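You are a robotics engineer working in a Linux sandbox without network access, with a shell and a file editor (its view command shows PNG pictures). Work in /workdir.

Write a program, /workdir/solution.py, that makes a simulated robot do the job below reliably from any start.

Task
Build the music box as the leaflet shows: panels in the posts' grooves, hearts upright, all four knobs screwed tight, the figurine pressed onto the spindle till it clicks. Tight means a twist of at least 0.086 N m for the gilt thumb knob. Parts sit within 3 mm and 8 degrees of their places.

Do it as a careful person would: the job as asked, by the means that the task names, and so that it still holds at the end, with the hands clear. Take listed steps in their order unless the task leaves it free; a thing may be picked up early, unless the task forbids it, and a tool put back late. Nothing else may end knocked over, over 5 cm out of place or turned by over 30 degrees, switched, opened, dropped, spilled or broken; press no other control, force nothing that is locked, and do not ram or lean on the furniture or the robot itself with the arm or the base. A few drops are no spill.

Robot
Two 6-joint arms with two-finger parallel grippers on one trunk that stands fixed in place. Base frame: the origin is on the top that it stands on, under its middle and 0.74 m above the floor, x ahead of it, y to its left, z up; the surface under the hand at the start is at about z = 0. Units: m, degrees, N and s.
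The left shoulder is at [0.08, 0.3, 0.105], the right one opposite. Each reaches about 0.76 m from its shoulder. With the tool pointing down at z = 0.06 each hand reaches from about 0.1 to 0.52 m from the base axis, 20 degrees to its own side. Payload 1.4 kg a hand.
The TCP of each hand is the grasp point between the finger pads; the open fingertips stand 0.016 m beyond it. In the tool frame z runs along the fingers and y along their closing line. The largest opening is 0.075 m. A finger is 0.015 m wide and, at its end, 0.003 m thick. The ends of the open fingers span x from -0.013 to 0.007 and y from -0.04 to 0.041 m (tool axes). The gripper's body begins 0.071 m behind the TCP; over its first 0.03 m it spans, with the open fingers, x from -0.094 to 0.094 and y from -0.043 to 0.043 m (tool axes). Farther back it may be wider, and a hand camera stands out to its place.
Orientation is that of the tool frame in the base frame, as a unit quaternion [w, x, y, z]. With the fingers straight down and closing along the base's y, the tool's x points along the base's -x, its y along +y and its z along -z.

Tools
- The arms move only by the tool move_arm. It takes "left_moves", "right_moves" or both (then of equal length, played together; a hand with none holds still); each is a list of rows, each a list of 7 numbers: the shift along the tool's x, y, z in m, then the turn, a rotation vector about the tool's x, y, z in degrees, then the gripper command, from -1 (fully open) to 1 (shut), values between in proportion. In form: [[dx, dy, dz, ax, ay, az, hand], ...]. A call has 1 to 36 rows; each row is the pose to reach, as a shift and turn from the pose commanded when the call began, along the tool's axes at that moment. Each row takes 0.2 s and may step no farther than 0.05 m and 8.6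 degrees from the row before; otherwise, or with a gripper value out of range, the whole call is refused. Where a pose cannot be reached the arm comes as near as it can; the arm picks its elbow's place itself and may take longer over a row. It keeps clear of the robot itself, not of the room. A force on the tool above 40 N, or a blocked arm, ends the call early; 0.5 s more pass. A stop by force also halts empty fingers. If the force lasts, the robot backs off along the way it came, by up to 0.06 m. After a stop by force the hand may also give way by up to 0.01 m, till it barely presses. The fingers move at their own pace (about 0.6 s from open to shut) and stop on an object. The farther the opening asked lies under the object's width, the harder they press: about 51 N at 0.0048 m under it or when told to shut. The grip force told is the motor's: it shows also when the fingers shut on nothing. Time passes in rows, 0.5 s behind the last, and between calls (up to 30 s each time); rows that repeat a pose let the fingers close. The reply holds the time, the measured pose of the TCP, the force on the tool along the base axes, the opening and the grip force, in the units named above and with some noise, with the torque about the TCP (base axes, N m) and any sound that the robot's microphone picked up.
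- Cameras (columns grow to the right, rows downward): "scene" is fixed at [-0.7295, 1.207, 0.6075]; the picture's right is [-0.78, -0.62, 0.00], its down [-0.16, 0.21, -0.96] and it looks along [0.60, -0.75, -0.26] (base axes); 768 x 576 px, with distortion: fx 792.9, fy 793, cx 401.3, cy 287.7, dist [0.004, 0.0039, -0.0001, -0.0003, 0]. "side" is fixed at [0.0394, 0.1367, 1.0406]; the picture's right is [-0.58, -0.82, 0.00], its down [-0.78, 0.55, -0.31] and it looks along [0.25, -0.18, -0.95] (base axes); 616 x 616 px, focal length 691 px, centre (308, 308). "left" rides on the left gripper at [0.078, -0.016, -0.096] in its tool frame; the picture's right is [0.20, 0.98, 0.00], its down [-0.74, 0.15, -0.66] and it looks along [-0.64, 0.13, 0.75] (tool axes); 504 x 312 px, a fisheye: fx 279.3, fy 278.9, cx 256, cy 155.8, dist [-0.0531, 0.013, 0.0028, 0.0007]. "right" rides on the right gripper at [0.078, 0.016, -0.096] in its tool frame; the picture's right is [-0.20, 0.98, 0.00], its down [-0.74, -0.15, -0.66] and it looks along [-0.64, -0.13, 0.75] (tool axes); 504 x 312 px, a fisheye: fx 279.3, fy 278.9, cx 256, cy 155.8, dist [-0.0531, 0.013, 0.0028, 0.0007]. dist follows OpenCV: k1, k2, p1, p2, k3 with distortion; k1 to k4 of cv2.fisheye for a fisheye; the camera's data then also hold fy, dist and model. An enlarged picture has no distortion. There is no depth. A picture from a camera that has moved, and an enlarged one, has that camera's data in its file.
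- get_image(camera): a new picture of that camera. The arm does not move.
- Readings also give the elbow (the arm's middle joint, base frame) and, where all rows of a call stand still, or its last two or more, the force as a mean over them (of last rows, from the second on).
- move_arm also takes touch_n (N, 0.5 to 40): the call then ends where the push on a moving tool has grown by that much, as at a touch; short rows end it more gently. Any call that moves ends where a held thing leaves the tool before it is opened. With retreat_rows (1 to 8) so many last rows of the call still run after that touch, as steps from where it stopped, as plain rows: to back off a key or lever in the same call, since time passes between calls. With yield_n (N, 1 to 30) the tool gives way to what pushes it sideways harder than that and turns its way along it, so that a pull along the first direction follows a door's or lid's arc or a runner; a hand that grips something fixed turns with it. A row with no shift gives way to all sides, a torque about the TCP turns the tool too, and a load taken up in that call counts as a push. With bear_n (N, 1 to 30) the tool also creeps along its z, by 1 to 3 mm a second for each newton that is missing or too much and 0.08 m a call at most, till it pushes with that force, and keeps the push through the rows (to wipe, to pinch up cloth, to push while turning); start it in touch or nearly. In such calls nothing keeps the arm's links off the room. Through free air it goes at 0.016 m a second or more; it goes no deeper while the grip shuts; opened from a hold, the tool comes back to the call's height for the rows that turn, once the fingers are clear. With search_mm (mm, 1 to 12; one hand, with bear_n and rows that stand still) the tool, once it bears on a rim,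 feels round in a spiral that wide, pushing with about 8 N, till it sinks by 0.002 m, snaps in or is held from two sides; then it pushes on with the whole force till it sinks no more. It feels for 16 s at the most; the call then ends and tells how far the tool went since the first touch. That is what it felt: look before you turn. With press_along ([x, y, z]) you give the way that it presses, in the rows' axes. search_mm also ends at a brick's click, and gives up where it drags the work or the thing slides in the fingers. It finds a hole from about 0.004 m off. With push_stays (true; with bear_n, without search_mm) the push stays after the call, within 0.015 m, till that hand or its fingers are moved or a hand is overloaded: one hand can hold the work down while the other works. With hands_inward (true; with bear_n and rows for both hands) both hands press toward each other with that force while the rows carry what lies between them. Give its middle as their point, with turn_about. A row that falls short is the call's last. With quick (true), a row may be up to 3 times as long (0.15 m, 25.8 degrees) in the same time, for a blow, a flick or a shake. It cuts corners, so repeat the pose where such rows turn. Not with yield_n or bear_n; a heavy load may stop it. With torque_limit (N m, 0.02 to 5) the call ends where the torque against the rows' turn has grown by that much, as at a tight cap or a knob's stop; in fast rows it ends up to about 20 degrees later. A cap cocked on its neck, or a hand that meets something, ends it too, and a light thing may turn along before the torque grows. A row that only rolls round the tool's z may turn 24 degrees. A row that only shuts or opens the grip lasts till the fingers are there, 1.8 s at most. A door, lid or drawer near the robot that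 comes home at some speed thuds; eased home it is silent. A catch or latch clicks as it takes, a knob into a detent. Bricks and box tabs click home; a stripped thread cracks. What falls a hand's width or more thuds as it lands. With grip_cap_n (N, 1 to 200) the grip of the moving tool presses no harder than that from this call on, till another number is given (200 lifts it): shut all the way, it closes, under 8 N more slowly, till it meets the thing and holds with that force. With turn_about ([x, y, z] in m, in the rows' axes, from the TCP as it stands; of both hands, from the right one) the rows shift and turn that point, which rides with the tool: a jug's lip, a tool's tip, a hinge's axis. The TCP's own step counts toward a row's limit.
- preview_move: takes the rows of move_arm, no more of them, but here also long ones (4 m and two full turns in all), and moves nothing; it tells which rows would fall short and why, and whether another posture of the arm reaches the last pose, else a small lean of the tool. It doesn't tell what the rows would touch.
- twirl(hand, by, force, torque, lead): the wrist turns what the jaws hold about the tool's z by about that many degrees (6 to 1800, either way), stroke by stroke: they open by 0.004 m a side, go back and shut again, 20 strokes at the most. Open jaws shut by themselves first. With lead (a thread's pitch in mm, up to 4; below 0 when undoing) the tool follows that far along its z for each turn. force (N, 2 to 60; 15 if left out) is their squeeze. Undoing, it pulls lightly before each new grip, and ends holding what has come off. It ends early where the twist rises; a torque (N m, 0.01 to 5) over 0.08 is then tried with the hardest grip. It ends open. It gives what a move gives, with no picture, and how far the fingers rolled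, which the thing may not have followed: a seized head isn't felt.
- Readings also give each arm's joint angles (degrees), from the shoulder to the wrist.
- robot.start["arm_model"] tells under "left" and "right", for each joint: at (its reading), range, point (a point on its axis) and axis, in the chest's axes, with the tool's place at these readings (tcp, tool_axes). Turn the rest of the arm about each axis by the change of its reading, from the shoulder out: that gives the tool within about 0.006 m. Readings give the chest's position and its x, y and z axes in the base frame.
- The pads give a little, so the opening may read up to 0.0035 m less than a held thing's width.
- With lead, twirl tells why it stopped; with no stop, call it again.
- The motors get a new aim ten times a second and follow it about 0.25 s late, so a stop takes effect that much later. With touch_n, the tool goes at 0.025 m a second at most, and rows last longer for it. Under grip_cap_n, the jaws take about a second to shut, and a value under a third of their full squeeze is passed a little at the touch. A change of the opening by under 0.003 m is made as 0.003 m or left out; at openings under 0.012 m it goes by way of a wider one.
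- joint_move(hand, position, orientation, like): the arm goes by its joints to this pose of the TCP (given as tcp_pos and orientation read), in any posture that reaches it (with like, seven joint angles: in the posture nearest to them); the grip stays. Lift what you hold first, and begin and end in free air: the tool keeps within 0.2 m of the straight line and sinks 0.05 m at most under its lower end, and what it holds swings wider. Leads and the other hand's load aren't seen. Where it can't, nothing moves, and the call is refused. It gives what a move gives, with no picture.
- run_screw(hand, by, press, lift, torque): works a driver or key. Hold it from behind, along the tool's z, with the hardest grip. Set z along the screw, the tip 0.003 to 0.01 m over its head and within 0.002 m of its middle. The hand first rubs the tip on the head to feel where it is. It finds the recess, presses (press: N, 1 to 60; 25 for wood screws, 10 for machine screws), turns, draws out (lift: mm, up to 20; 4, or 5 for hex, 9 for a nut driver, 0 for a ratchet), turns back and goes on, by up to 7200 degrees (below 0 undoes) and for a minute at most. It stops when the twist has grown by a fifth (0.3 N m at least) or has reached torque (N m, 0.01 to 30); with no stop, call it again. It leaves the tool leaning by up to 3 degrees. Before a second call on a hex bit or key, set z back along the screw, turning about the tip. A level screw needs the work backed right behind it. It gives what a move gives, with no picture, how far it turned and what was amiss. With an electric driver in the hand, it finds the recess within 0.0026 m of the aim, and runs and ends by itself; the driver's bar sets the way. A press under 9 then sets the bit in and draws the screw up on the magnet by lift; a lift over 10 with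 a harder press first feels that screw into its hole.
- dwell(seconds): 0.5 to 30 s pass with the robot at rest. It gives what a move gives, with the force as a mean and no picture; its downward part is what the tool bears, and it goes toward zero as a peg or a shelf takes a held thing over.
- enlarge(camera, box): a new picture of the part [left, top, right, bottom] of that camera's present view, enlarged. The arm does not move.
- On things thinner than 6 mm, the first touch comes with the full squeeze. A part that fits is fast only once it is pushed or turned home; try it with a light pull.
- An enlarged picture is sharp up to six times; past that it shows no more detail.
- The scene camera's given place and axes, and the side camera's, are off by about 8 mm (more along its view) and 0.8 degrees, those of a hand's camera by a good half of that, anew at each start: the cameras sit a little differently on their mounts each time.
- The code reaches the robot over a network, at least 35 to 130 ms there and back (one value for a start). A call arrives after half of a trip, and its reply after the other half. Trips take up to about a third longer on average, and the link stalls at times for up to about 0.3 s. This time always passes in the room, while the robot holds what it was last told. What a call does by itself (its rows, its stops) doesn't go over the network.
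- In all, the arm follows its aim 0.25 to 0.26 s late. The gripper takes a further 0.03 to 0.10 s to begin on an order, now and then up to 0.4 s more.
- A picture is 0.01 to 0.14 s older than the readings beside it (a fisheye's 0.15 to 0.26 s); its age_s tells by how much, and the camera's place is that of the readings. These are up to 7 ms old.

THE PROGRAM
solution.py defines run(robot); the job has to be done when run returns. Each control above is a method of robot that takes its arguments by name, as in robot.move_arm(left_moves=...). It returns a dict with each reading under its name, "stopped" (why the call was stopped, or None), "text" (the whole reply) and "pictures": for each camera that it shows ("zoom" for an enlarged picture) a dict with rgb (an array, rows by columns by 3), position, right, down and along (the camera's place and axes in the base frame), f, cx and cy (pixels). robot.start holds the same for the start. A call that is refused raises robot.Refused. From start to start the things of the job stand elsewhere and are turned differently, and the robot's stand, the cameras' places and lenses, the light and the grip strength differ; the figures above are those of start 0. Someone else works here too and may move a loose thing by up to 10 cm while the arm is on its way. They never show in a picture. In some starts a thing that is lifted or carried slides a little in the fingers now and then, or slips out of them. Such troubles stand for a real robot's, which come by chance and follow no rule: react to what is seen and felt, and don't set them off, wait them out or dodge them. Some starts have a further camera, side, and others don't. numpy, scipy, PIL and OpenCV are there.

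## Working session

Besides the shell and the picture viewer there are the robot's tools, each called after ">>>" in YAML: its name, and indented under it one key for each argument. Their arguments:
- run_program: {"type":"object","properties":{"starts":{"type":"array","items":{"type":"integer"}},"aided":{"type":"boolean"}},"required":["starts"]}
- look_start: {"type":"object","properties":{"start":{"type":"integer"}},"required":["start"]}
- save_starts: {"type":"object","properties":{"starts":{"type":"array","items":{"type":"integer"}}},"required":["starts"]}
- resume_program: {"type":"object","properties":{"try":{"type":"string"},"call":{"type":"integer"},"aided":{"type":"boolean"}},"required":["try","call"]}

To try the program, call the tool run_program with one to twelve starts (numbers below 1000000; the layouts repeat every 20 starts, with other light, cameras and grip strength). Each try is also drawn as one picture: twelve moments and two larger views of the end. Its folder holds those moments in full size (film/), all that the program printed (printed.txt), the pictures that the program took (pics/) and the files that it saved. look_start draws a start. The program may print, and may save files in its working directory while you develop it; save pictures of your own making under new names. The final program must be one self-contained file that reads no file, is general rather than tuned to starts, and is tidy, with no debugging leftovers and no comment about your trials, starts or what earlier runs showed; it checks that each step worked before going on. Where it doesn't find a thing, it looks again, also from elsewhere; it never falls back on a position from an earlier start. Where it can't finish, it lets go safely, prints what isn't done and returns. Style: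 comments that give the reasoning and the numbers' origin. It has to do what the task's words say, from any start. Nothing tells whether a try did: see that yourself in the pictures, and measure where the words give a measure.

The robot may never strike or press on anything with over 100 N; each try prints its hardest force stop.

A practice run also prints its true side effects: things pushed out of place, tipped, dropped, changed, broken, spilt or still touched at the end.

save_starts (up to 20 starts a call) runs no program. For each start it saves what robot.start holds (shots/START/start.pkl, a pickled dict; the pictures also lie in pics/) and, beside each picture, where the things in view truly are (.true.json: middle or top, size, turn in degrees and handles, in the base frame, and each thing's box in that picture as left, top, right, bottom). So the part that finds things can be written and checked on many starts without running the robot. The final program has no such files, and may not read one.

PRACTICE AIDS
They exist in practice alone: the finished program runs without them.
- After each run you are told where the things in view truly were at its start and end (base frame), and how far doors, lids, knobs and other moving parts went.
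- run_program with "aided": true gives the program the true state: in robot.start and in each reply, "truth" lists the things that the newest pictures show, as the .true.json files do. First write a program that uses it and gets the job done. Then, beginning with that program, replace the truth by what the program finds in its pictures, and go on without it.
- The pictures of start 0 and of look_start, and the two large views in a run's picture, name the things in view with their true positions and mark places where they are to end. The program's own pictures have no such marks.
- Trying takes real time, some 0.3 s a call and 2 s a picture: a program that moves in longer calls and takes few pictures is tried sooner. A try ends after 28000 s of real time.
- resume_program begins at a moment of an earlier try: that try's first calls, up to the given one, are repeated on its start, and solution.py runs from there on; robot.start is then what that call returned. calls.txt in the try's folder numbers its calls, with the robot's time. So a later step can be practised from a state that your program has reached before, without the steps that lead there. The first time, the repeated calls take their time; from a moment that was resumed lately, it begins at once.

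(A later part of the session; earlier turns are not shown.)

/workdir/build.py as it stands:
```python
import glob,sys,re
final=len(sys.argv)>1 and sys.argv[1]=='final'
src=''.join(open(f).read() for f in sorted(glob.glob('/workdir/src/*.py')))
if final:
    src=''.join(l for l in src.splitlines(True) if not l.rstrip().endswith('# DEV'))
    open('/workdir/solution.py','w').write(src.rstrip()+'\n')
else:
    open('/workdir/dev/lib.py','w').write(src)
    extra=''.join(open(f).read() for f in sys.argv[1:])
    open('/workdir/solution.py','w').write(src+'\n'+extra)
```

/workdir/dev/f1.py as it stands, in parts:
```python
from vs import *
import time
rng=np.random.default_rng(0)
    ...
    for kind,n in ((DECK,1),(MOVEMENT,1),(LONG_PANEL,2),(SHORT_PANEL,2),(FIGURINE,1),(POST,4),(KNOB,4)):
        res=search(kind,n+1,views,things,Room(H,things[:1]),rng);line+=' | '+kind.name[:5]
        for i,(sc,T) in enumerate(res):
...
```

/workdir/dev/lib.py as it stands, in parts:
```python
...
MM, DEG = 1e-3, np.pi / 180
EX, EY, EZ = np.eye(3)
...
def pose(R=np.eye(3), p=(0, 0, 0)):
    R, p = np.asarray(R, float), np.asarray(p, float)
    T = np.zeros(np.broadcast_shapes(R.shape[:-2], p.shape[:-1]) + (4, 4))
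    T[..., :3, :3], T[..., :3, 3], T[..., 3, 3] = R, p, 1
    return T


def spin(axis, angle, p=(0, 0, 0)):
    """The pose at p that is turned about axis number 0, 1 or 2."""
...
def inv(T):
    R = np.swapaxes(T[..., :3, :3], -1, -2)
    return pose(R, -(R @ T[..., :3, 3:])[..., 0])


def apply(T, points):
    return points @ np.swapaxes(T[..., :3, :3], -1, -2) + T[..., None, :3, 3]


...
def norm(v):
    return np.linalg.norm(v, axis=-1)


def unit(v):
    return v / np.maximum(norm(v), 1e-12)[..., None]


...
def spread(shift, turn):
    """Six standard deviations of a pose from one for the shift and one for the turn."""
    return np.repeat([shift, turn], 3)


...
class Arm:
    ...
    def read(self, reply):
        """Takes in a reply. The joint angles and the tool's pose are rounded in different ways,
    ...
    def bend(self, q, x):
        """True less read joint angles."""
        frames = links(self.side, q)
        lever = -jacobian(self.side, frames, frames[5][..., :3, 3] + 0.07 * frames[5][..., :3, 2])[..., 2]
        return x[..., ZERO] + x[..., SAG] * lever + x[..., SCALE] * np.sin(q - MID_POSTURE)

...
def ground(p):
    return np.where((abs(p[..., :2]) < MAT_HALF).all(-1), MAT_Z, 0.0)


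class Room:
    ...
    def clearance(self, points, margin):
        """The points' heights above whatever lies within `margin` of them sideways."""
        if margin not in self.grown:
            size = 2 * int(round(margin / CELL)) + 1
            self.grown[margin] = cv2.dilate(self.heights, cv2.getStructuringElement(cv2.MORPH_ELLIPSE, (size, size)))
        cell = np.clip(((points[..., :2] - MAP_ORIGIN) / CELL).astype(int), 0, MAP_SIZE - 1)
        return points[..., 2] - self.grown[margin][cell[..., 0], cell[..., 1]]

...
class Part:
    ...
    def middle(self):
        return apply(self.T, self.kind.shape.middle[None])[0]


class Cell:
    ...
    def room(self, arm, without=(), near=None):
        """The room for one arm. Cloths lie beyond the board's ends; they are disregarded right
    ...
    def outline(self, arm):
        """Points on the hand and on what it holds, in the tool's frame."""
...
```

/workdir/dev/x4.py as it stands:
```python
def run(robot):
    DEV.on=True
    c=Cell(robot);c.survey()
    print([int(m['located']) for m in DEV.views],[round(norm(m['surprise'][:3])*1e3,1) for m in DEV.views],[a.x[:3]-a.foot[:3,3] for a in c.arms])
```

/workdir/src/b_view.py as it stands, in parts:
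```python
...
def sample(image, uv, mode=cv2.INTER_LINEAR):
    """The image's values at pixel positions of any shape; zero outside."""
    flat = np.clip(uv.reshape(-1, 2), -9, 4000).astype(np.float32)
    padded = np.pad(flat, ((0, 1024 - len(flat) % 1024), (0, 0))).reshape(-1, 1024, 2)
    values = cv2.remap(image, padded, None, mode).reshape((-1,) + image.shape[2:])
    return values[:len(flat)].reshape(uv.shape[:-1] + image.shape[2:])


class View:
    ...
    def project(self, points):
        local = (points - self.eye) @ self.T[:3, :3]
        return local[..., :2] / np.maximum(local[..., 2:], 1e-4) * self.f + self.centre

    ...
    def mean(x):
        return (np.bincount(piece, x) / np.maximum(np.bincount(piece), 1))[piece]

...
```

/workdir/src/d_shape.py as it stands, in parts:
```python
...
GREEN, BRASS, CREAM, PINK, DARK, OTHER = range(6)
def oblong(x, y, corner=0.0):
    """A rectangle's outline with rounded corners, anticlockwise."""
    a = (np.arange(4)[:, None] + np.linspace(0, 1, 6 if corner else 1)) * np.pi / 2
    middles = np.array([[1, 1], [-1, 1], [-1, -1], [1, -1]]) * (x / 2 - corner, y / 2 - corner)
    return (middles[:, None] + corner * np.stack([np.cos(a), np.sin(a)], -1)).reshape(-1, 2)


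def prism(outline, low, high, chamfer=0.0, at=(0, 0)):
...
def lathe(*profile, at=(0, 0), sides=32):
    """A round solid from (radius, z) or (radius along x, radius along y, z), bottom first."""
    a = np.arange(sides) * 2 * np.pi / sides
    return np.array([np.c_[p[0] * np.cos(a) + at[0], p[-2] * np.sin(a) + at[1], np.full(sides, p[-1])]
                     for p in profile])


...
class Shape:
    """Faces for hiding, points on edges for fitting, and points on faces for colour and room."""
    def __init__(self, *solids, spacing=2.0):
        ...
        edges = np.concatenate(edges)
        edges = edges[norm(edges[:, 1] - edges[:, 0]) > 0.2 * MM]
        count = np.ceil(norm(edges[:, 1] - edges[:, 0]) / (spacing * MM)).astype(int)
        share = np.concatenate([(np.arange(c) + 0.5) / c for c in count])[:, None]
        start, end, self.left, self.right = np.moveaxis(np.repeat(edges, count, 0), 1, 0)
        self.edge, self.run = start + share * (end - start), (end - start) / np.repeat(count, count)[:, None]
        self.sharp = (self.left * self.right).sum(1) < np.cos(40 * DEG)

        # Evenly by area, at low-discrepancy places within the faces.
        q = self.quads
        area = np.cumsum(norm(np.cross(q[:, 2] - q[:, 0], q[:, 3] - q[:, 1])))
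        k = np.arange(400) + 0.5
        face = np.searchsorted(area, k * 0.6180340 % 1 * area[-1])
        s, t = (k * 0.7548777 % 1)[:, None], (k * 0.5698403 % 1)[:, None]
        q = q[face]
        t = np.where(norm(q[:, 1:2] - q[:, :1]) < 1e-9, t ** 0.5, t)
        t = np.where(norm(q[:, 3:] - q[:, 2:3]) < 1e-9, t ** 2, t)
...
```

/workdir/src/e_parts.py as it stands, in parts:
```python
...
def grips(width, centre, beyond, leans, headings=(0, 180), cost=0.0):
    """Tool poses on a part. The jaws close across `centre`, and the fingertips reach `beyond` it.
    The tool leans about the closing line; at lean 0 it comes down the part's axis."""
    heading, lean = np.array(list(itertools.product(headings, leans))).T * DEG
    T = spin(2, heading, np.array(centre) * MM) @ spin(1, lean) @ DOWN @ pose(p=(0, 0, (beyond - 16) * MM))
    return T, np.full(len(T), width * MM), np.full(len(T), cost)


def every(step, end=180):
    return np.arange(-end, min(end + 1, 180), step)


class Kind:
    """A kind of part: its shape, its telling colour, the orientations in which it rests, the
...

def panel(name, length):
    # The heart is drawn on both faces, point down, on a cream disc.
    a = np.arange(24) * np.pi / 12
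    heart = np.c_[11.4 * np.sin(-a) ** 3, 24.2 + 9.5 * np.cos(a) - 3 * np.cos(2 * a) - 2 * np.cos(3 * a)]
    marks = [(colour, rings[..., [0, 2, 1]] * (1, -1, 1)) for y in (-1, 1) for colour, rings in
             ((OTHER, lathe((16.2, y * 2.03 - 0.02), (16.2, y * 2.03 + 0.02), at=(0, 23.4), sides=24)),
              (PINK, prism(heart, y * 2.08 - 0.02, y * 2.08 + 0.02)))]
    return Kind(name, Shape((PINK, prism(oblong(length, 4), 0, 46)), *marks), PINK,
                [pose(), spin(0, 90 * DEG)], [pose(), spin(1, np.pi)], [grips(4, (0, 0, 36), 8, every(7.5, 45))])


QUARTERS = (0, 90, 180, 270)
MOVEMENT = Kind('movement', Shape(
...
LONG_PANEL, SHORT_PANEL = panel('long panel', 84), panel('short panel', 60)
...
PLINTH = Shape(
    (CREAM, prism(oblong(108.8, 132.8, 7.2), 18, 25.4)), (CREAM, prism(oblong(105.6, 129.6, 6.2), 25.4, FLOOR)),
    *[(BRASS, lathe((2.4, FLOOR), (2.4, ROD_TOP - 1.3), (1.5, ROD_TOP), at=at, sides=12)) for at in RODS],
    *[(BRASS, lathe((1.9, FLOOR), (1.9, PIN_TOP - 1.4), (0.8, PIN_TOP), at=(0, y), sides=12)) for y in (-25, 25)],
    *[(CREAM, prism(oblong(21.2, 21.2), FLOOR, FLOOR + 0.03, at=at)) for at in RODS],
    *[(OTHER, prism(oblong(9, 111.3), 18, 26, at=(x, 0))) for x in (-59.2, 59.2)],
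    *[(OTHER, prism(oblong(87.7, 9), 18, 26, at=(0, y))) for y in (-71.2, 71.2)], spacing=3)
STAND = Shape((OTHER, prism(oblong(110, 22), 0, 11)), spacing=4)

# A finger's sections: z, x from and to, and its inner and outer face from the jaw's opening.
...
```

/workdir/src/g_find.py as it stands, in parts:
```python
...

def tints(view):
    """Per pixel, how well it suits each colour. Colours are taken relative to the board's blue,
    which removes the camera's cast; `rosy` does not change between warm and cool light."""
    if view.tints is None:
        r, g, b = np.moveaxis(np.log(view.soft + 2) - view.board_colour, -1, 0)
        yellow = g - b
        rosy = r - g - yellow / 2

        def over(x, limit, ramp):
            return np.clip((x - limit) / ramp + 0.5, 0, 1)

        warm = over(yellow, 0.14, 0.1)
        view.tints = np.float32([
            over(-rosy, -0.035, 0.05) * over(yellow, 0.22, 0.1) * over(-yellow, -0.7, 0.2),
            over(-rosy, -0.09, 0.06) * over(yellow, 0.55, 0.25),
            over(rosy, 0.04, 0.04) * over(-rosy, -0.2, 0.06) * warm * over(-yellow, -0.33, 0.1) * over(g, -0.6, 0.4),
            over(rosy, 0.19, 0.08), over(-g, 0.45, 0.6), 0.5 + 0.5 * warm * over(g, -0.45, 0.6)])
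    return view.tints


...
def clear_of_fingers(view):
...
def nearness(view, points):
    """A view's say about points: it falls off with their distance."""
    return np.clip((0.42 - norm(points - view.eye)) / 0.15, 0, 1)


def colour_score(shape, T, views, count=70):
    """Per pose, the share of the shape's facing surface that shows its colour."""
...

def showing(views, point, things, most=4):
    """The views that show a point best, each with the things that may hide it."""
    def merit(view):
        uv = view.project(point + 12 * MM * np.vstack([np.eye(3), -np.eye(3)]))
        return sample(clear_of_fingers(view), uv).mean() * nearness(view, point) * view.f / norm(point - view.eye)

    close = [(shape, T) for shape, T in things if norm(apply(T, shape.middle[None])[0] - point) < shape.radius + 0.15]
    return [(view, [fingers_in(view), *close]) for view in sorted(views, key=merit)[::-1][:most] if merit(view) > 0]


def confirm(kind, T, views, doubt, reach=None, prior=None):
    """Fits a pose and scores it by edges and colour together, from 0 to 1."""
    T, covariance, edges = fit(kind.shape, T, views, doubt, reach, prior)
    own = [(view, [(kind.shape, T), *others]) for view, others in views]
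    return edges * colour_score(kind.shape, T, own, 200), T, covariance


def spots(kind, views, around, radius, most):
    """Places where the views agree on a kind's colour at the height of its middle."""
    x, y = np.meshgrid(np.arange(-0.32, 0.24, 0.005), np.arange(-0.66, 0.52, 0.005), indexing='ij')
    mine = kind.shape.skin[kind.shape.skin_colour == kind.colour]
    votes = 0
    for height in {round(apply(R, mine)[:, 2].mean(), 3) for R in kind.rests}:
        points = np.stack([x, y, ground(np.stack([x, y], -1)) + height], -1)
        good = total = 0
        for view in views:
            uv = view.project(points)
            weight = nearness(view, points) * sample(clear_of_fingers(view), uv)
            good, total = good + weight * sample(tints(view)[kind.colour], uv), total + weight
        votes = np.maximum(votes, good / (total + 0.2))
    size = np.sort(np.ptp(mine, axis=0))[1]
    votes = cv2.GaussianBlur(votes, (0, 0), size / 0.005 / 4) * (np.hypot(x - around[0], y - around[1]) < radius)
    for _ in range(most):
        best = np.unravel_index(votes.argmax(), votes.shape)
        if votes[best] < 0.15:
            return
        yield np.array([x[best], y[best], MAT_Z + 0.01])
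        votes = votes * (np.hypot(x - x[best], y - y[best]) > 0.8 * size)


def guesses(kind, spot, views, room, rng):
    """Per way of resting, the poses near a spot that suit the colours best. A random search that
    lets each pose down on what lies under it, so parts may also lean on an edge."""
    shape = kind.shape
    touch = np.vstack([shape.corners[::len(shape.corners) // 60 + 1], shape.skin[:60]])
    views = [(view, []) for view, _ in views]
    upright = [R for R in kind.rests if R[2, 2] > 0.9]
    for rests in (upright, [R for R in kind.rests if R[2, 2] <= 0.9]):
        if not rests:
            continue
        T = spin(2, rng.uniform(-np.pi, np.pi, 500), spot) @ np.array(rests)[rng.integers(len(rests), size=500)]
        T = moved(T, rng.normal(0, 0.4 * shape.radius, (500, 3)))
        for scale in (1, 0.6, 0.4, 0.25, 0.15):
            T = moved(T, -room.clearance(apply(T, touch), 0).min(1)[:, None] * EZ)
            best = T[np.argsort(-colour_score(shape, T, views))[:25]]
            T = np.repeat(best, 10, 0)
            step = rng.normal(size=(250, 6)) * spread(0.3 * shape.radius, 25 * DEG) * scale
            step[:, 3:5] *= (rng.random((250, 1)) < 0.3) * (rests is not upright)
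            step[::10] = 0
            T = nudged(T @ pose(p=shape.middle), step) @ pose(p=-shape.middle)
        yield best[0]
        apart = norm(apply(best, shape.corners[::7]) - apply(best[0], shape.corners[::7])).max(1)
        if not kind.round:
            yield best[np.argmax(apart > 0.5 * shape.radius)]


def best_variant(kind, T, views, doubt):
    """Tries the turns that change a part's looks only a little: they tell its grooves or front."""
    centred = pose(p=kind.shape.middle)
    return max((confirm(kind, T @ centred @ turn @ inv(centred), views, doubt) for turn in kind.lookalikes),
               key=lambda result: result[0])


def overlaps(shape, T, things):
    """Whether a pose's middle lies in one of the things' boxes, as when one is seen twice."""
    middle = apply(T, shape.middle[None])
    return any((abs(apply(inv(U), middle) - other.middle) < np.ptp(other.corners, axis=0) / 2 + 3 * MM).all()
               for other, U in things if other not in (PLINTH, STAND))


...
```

View /workdir/v/a.png

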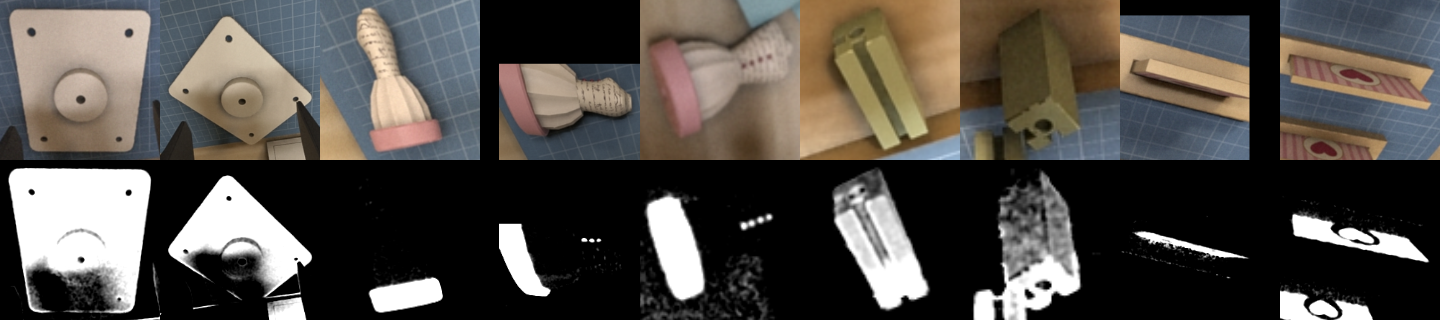

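```bash
cd /workdir && cat > dev/ed.py <<'E'
def sub(f,a,b,n=1):
    f='/workdir/src/'+f if '/' not in f else f
    s=open(f).read();assert s.count(a)>=1,(f,a[:60]);assert n!=1 or s.count(a)==1,('many',f,a[:60]);open(f,'w').write(s.replace(a,b))
def between(f,a,b,new):
    f='/workdir/src/'+f if '/' not in f else f
    s=open(f).read();i=s.index(a);j=s.index(b,i+1) if b else len(s);open(f,'w').write(s[:i]+new+s[j:])
E
cd dev && python3 - <<'E'
from ed import *
f='g_find.py'
between(f,"        warm = over(yellow","    return view.tints","""        # Shadows are lit by the wooden table, so cream and green turn yellower where they are dark.
        shade = np.clip(0.3 - g, 0, 1)
        warm = over(yellow, 0.14, 0.1)
        view.tints = warm * 0.25 + 0.75 * np.float32([
            over(-rosy, -0.045, 0.05) * over(yellow, 0.22, 0.1) * over(0.15 * shade - yellow, -0.62, 0.2),
            over(-rosy, -0.09, 0.06) * over(yellow, 0.55, 0.25),
            over(rosy, 0.04, 0.04) * over(-rosy, -0.2, 0.06) * warm * over(0.2 * shade - yellow, -0.31, 0.1)
            * over(g, -0.6, 0.4),
            over(rosy, 0.19, 0.08), over(-g, 0.45, 0.6), 0.3 + 0.7 * warm * over(g, -0.6, 0.6)])
""")
between(f,"def showing(","def showing(","") if 0 else None
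sub(f,"def showing(",'''def spill(shape, T, views, colour):
    """Per pose, how much of a colour shows just outside the shape's outline."""
    k = shape.outer
    R = np.swapaxes(T[..., :3, :3], -1, -2)
    points, left, right = apply(T, shape.edge[k]), shape.left[k] @ R, shape.right[k] @ R
    seen = total = 0
    for view, _ in views:
        ray = unit(view.eye - points)
        out = unit(np.cross(ray, shape.run[k] @ R))
        uv = view.project(points + out * np.sign((out * (left + right)).sum(-1, keepdims=True)) * 0.12 * shape.radius)
        weight = ((ray * left).sum(-1) * (ray * right).sum(-1) < 0) * sample(clear_of_fingers(view), uv)
        seen, total = seen + (weight * sample(tints(view)[colour], uv)).sum(-1), total + weight.sum(-1)
    return seen / (total + 1)


def showing(''')
between(f,"def spots(","def guesses(",'''def spots(kind, views, things, around, radius):
    """Places, the likeliest first, where the views agree on a patch of a kind's colour."""
    step = 4 * MM
    x, y = np.meshgrid(np.arange(-0.32, 0.24, step), np.arange(-0.66, 0.52, step), indexing='ij')
    mine = kind.shape.skin[kind.shape.skin_colour == kind.colour]
    size = np.sort(np.ptp(mine, axis=0))[1]
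    places = np.stack([x, y, ground(np.stack([x, y], -1))], -1)
    votes = 0
    for height in {round(apply(R, mine)[:, 2].mean(), 3) for R in kind.rests}:
        points = places + height * EZ
        good = total = 0
        for view in views:
            uv = view.project(points)
            weight = nearness(view, points) * sample(clear_of_fingers(view), uv)
            good, total = good + weight * np.maximum(sample(tints(view)[kind.colour], uv) - 0.25, 0), total + weight
        agreed = good / (total + 0.2)
        patch, surround = (cv2.GaussianBlur(agreed, (0, 0), k * size / step) for k in (0.2, 0.8))
        votes = np.maximum(votes, patch - surround)
    votes *= np.hypot(x - around[0], y - around[1]) < radius
    votes *= (x < LEAFLET_FOOT) | (abs(y) > LEAFLET_HALF + 0.04)
    while votes.max() > 0.04:
        best = np.unravel_index(votes.argmax(), votes.shape)
        spot = places[best] + 0.015 * EZ
        if not covered(spot, things):
            yield spot
        votes *= np.hypot(x - x[best], y - y[best]) > 0.7 * size


''')
sub(f,"""            best = T[np.argsort(-colour_score(shape, T, views))[:25]]
""","""            best = T[np.argsort(0.5 * spill(shape, T, views, kind.colour) - colour_score(shape, T, views))[:25]]
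""")
sub(f,"views = [(view, []) for view, _ in views]","views = [(view, []) for view, _ in views[:3]]")
between(f,"def overlaps(",None,'''def covered(point, things):
    """Whether a point lies in the box of a known part, which then is what was seen there."""
    return any((abs(apply(inv(T), point[None]) - shape.middle) < np.ptp(shape.corners, axis=0) / 2 + 2 * MM).all()
               for shape, T in things if shape not in (PLINTH, STAND))


def search(kind, count, views, things, room, rng, around=(0, 0), radius=1.0):
    """Up to `count` parts of a kind that are not among the things yet, as (score, pose)."""
    things, sure, unsure = list(things), [], []

    def new(T):
        afloat = abs(room.clearance(apply(T, kind.shape.corners), 0).min()) > 12 * MM
        return not afloat and not covered(apply(T, kind.shape.middle[None])[0], things)

    for spot in itertools.islice(spots(kind, views, things, around, radius), 2 * count + 8):
        seen = showing(views, spot, things)
        rough = [confirm(kind, T, seen, np.diag(spread(3 * MM, 12 * DEG) ** 2), 0.2 * kind.shape.radius)
                 for T in guesses(kind, spot, seen, room, rng) if new(T) and colour_score(kind.shape, T, seen) > 0.45]
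        if rough:
            T = max(rough, key=lambda result: result[0])[1]
            seen = showing(views, apply(T, kind.shape.middle[None])[0], things)
            score, T, _ = best_variant(kind, T, seen, np.diag(spread(1.5 * MM, 6 * DEG) ** 2))
            if score > SURE and new(T):
                sure.append((score, T))
                things.append((kind.shape, T))
            elif score > DOUBTFUL:
                unsure.append((score, T))
        if len(sure) == count:
            break
    for score, T in sorted(unsure, key=lambda result: -result[0]):
        if len(sure) < count and new(T):
            sure.append((score, T))
            things.append((kind.shape, T))
    return sure
''')
sub(f,"def tints(view):","SURE, DOUBTFUL = 0.45, 0.28  # scores; true poses get 0.45 to 0.7, lookalikes in the clutter less\n\n\ndef tints(view):")
sub('d_shape.py',"        # Evenly by area,","""        bend = np.cumsum(norm(self.run) * norm(self.left - self.right))
        self.outer = np.searchsorted(bend, (np.arange(70) + 0.5) / 70 * bend[-1])  # likely on the outline

        # Evenly by area,""")
f='e_parts.py'
between(f,"def panel(name, length):","QUARTERS = ",'''def panel(name, length, *stand):
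    # The edges are bare wood; the heart is printed on both faces, point down, on a cream disc.
    a = np.arange(24) * np.pi / 12
    heart = np.c_[11.4 * np.sin(-a) ** 3, 24.2 + 9.5 * np.cos(a) - 3 * np.cos(2 * a) - 2 * np.cos(3 * a)]
    marks = [(colour, rings[..., [0, 2, 1]] * (1, -1, 1)) for y in (-1, 1) for colour, rings in
             ((OTHER, lathe((16.2, y * 2.03 - 0.02), (16.2, y * 2.03 + 0.02), at=(0, 23.4), sides=24)),
              (PINK, prism(heart, y * 2.08 - 0.02, y * 2.08 + 0.02)))]
    shape = Shape((PINK, prism(oblong(length, 4), 0, 46)), *marks, *stand)
    shape.skin_colour[abs(shape.skin_normal[:, 1]) < 0.5] = OTHER
    if stand:
        return Kind(name, shape, PINK, [pose()], [pose()], [grips(4, (0, 0, 36), 8, [0])])
    return Kind(name, shape, PINK, [pose(), spin(0, 90 * DEG)], [pose(), spin(1, np.pi)],
                [grips(4, (0, 0, 36), 8, every(7.5, 45))])


''')
sub(f,"STAND = Shape((OTHER, prism(oblong(110, 22), 0, 11)), spacing=4)\n","""STAND_SOLID = OTHER, prism(oblong(110, 22), -0.4, 10.6)
STAND = Shape(STAND_SOLID, spacing=4)
IN_STAND = {LONG_PANEL: panel('long panel', 84, STAND_SOLID), SHORT_PANEL: panel('short panel', 60, STAND_SOLID)}
LEAFLET_FOOT, LEAFLET_HALF = 0.178, 0.21  # an A3 sheet that leans back by 30 degrees, behind the board
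""")
sub('/workdir/dev/f1.py',"        res=search(kind,n+1,","        kind=IN_STAND.get(kind,kind);res=search(kind,n+int('X' in os.environ),")
sub('/workdir/dev/f1.py',"import time","import time,os")
E
cd .. && python3 build.py dev/x4.py; cd dev; export OPENBLAS_NUM_THREADS=1; (X=1 python3 f1.py 1 3 4 5 > /tmp/a & X=1 python3 f1.py 6 10 12 16 > /tmp/b; wait); cat /tmp/a /tmp/b
```

```text
1 16.6s  | deck 0.60 | movem 0.54 | long  0.61 0.62 X0.50(60mm 1d) | short 0.62 0.63 | figur 0.55 | post 0.52 0.55 0.56 0.62 | knob 0.58 0.66 0.56 0.56(0mm 8d)
3 14.3s  | deck 0.61 | movem 0.54 | long  0.51(120mm 0d) 0.59 X0.49(60mm 1d) | short 0.63(60mm 1d) MISSING | figur 0.46 | post 0.61 0.55 0.54 0.62 | knob 0.61 0.60 0.53 0.58
4 15.6s  | deck 0.59 | movem 0.45 | long  0.51 0.59 | short 0.61 MISSING | figur 0.51(0mm 7d) | post 0.58 0.47 0.45 0.54 | knob 0.58 0.58 0.56 0.57
5 14.5s  | deck 0.59 | movem 0.55 | long  0.56 0.52(120mm 0d) X0.65 | short MISSING | figur 0.54 | post 0.59 0.66 0.56 0.62 | knob 0.57 0.57(0mm 6d) 0.54 0.57
6 15.7s  | deck 0.52 | movem 0.50 | long  0.57 0.65 | short 0.61 0.67 | figur MISSING | post 0.58 0.60 0.62 0.62 | knob 0.58 0.54 0.62(0mm 6d) 0.54
10 14.1s  | deck 0.62 | movem 0.51 | long  0.54(120mm 1d) 0.47(1mm 7d) X0.62 | short 0.55(120mm 1d) 0.60 | figur 0.43 | post 0.62 0.60 0.68 0.60 | knob 0.51 0.47 0.53 0.53
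12 14.4s  | deck 0.64 | movem 0.54 | long  0.59 0.59 X0.47(120mm 1d) | short 0.66 0.58 | figur MISSING | post 0.53 0.56 0.55 0.60 | knob 0.59 0.56 0.51 0.57
16 15.7s  | deck 0.61 | movem 0.45 | long  0.53 0.62 X0.46(60mm 0d) | short 0.64 0.43(2mm 6d) | figur 0.60 | post 0.48 0.60 0.60 MISSING | knob 0.64 0.59 0.61 0.58
```

```bash
cd /workdir; wc -l src/*.py; ls dev runs
```

```text
   85 src/a_base.py
  218 src/b_view.py
  310 src/c_arm.py
  166 src/d_shape.py
  122 src/e_parts.py
   96 src/f_room.py
  192 src/g_find.py
  105 src/h_cell.py
   13 src/z_dev.py
 1307 total
dev:
__pycache__
c1.py
c2.py
col.pkl
ed.py
f1.py
f2.py
g.py
k.py
lib.py
m1.py
m2.py
m3.py
plot.py
poses1.pkl
poses10.pkl
poses12.pkl
poses16.pkl
poses3.pkl
poses4.pkl
poses5.pkl
poses6.pkl
prof.pkl
prof2.pkl
t1.py
t10.py
t11.py
t12.py
t2.py
t3.py
t4.py
t5.py
t6.py
t7.py
t8.py
t9.py
true.pkl
vs.py
x1.py
x2.py
x3.py
x4.py
xh.py

runs:
002_start0
003_start0
004_start0
004_start1
005_start0
005_start20
006_start0
007_start0
008_start0
009_start1
009_start10
009_start12
009_start16
009_start17
009_start2
009_start3
009_start4
009_start5
009_start6
```

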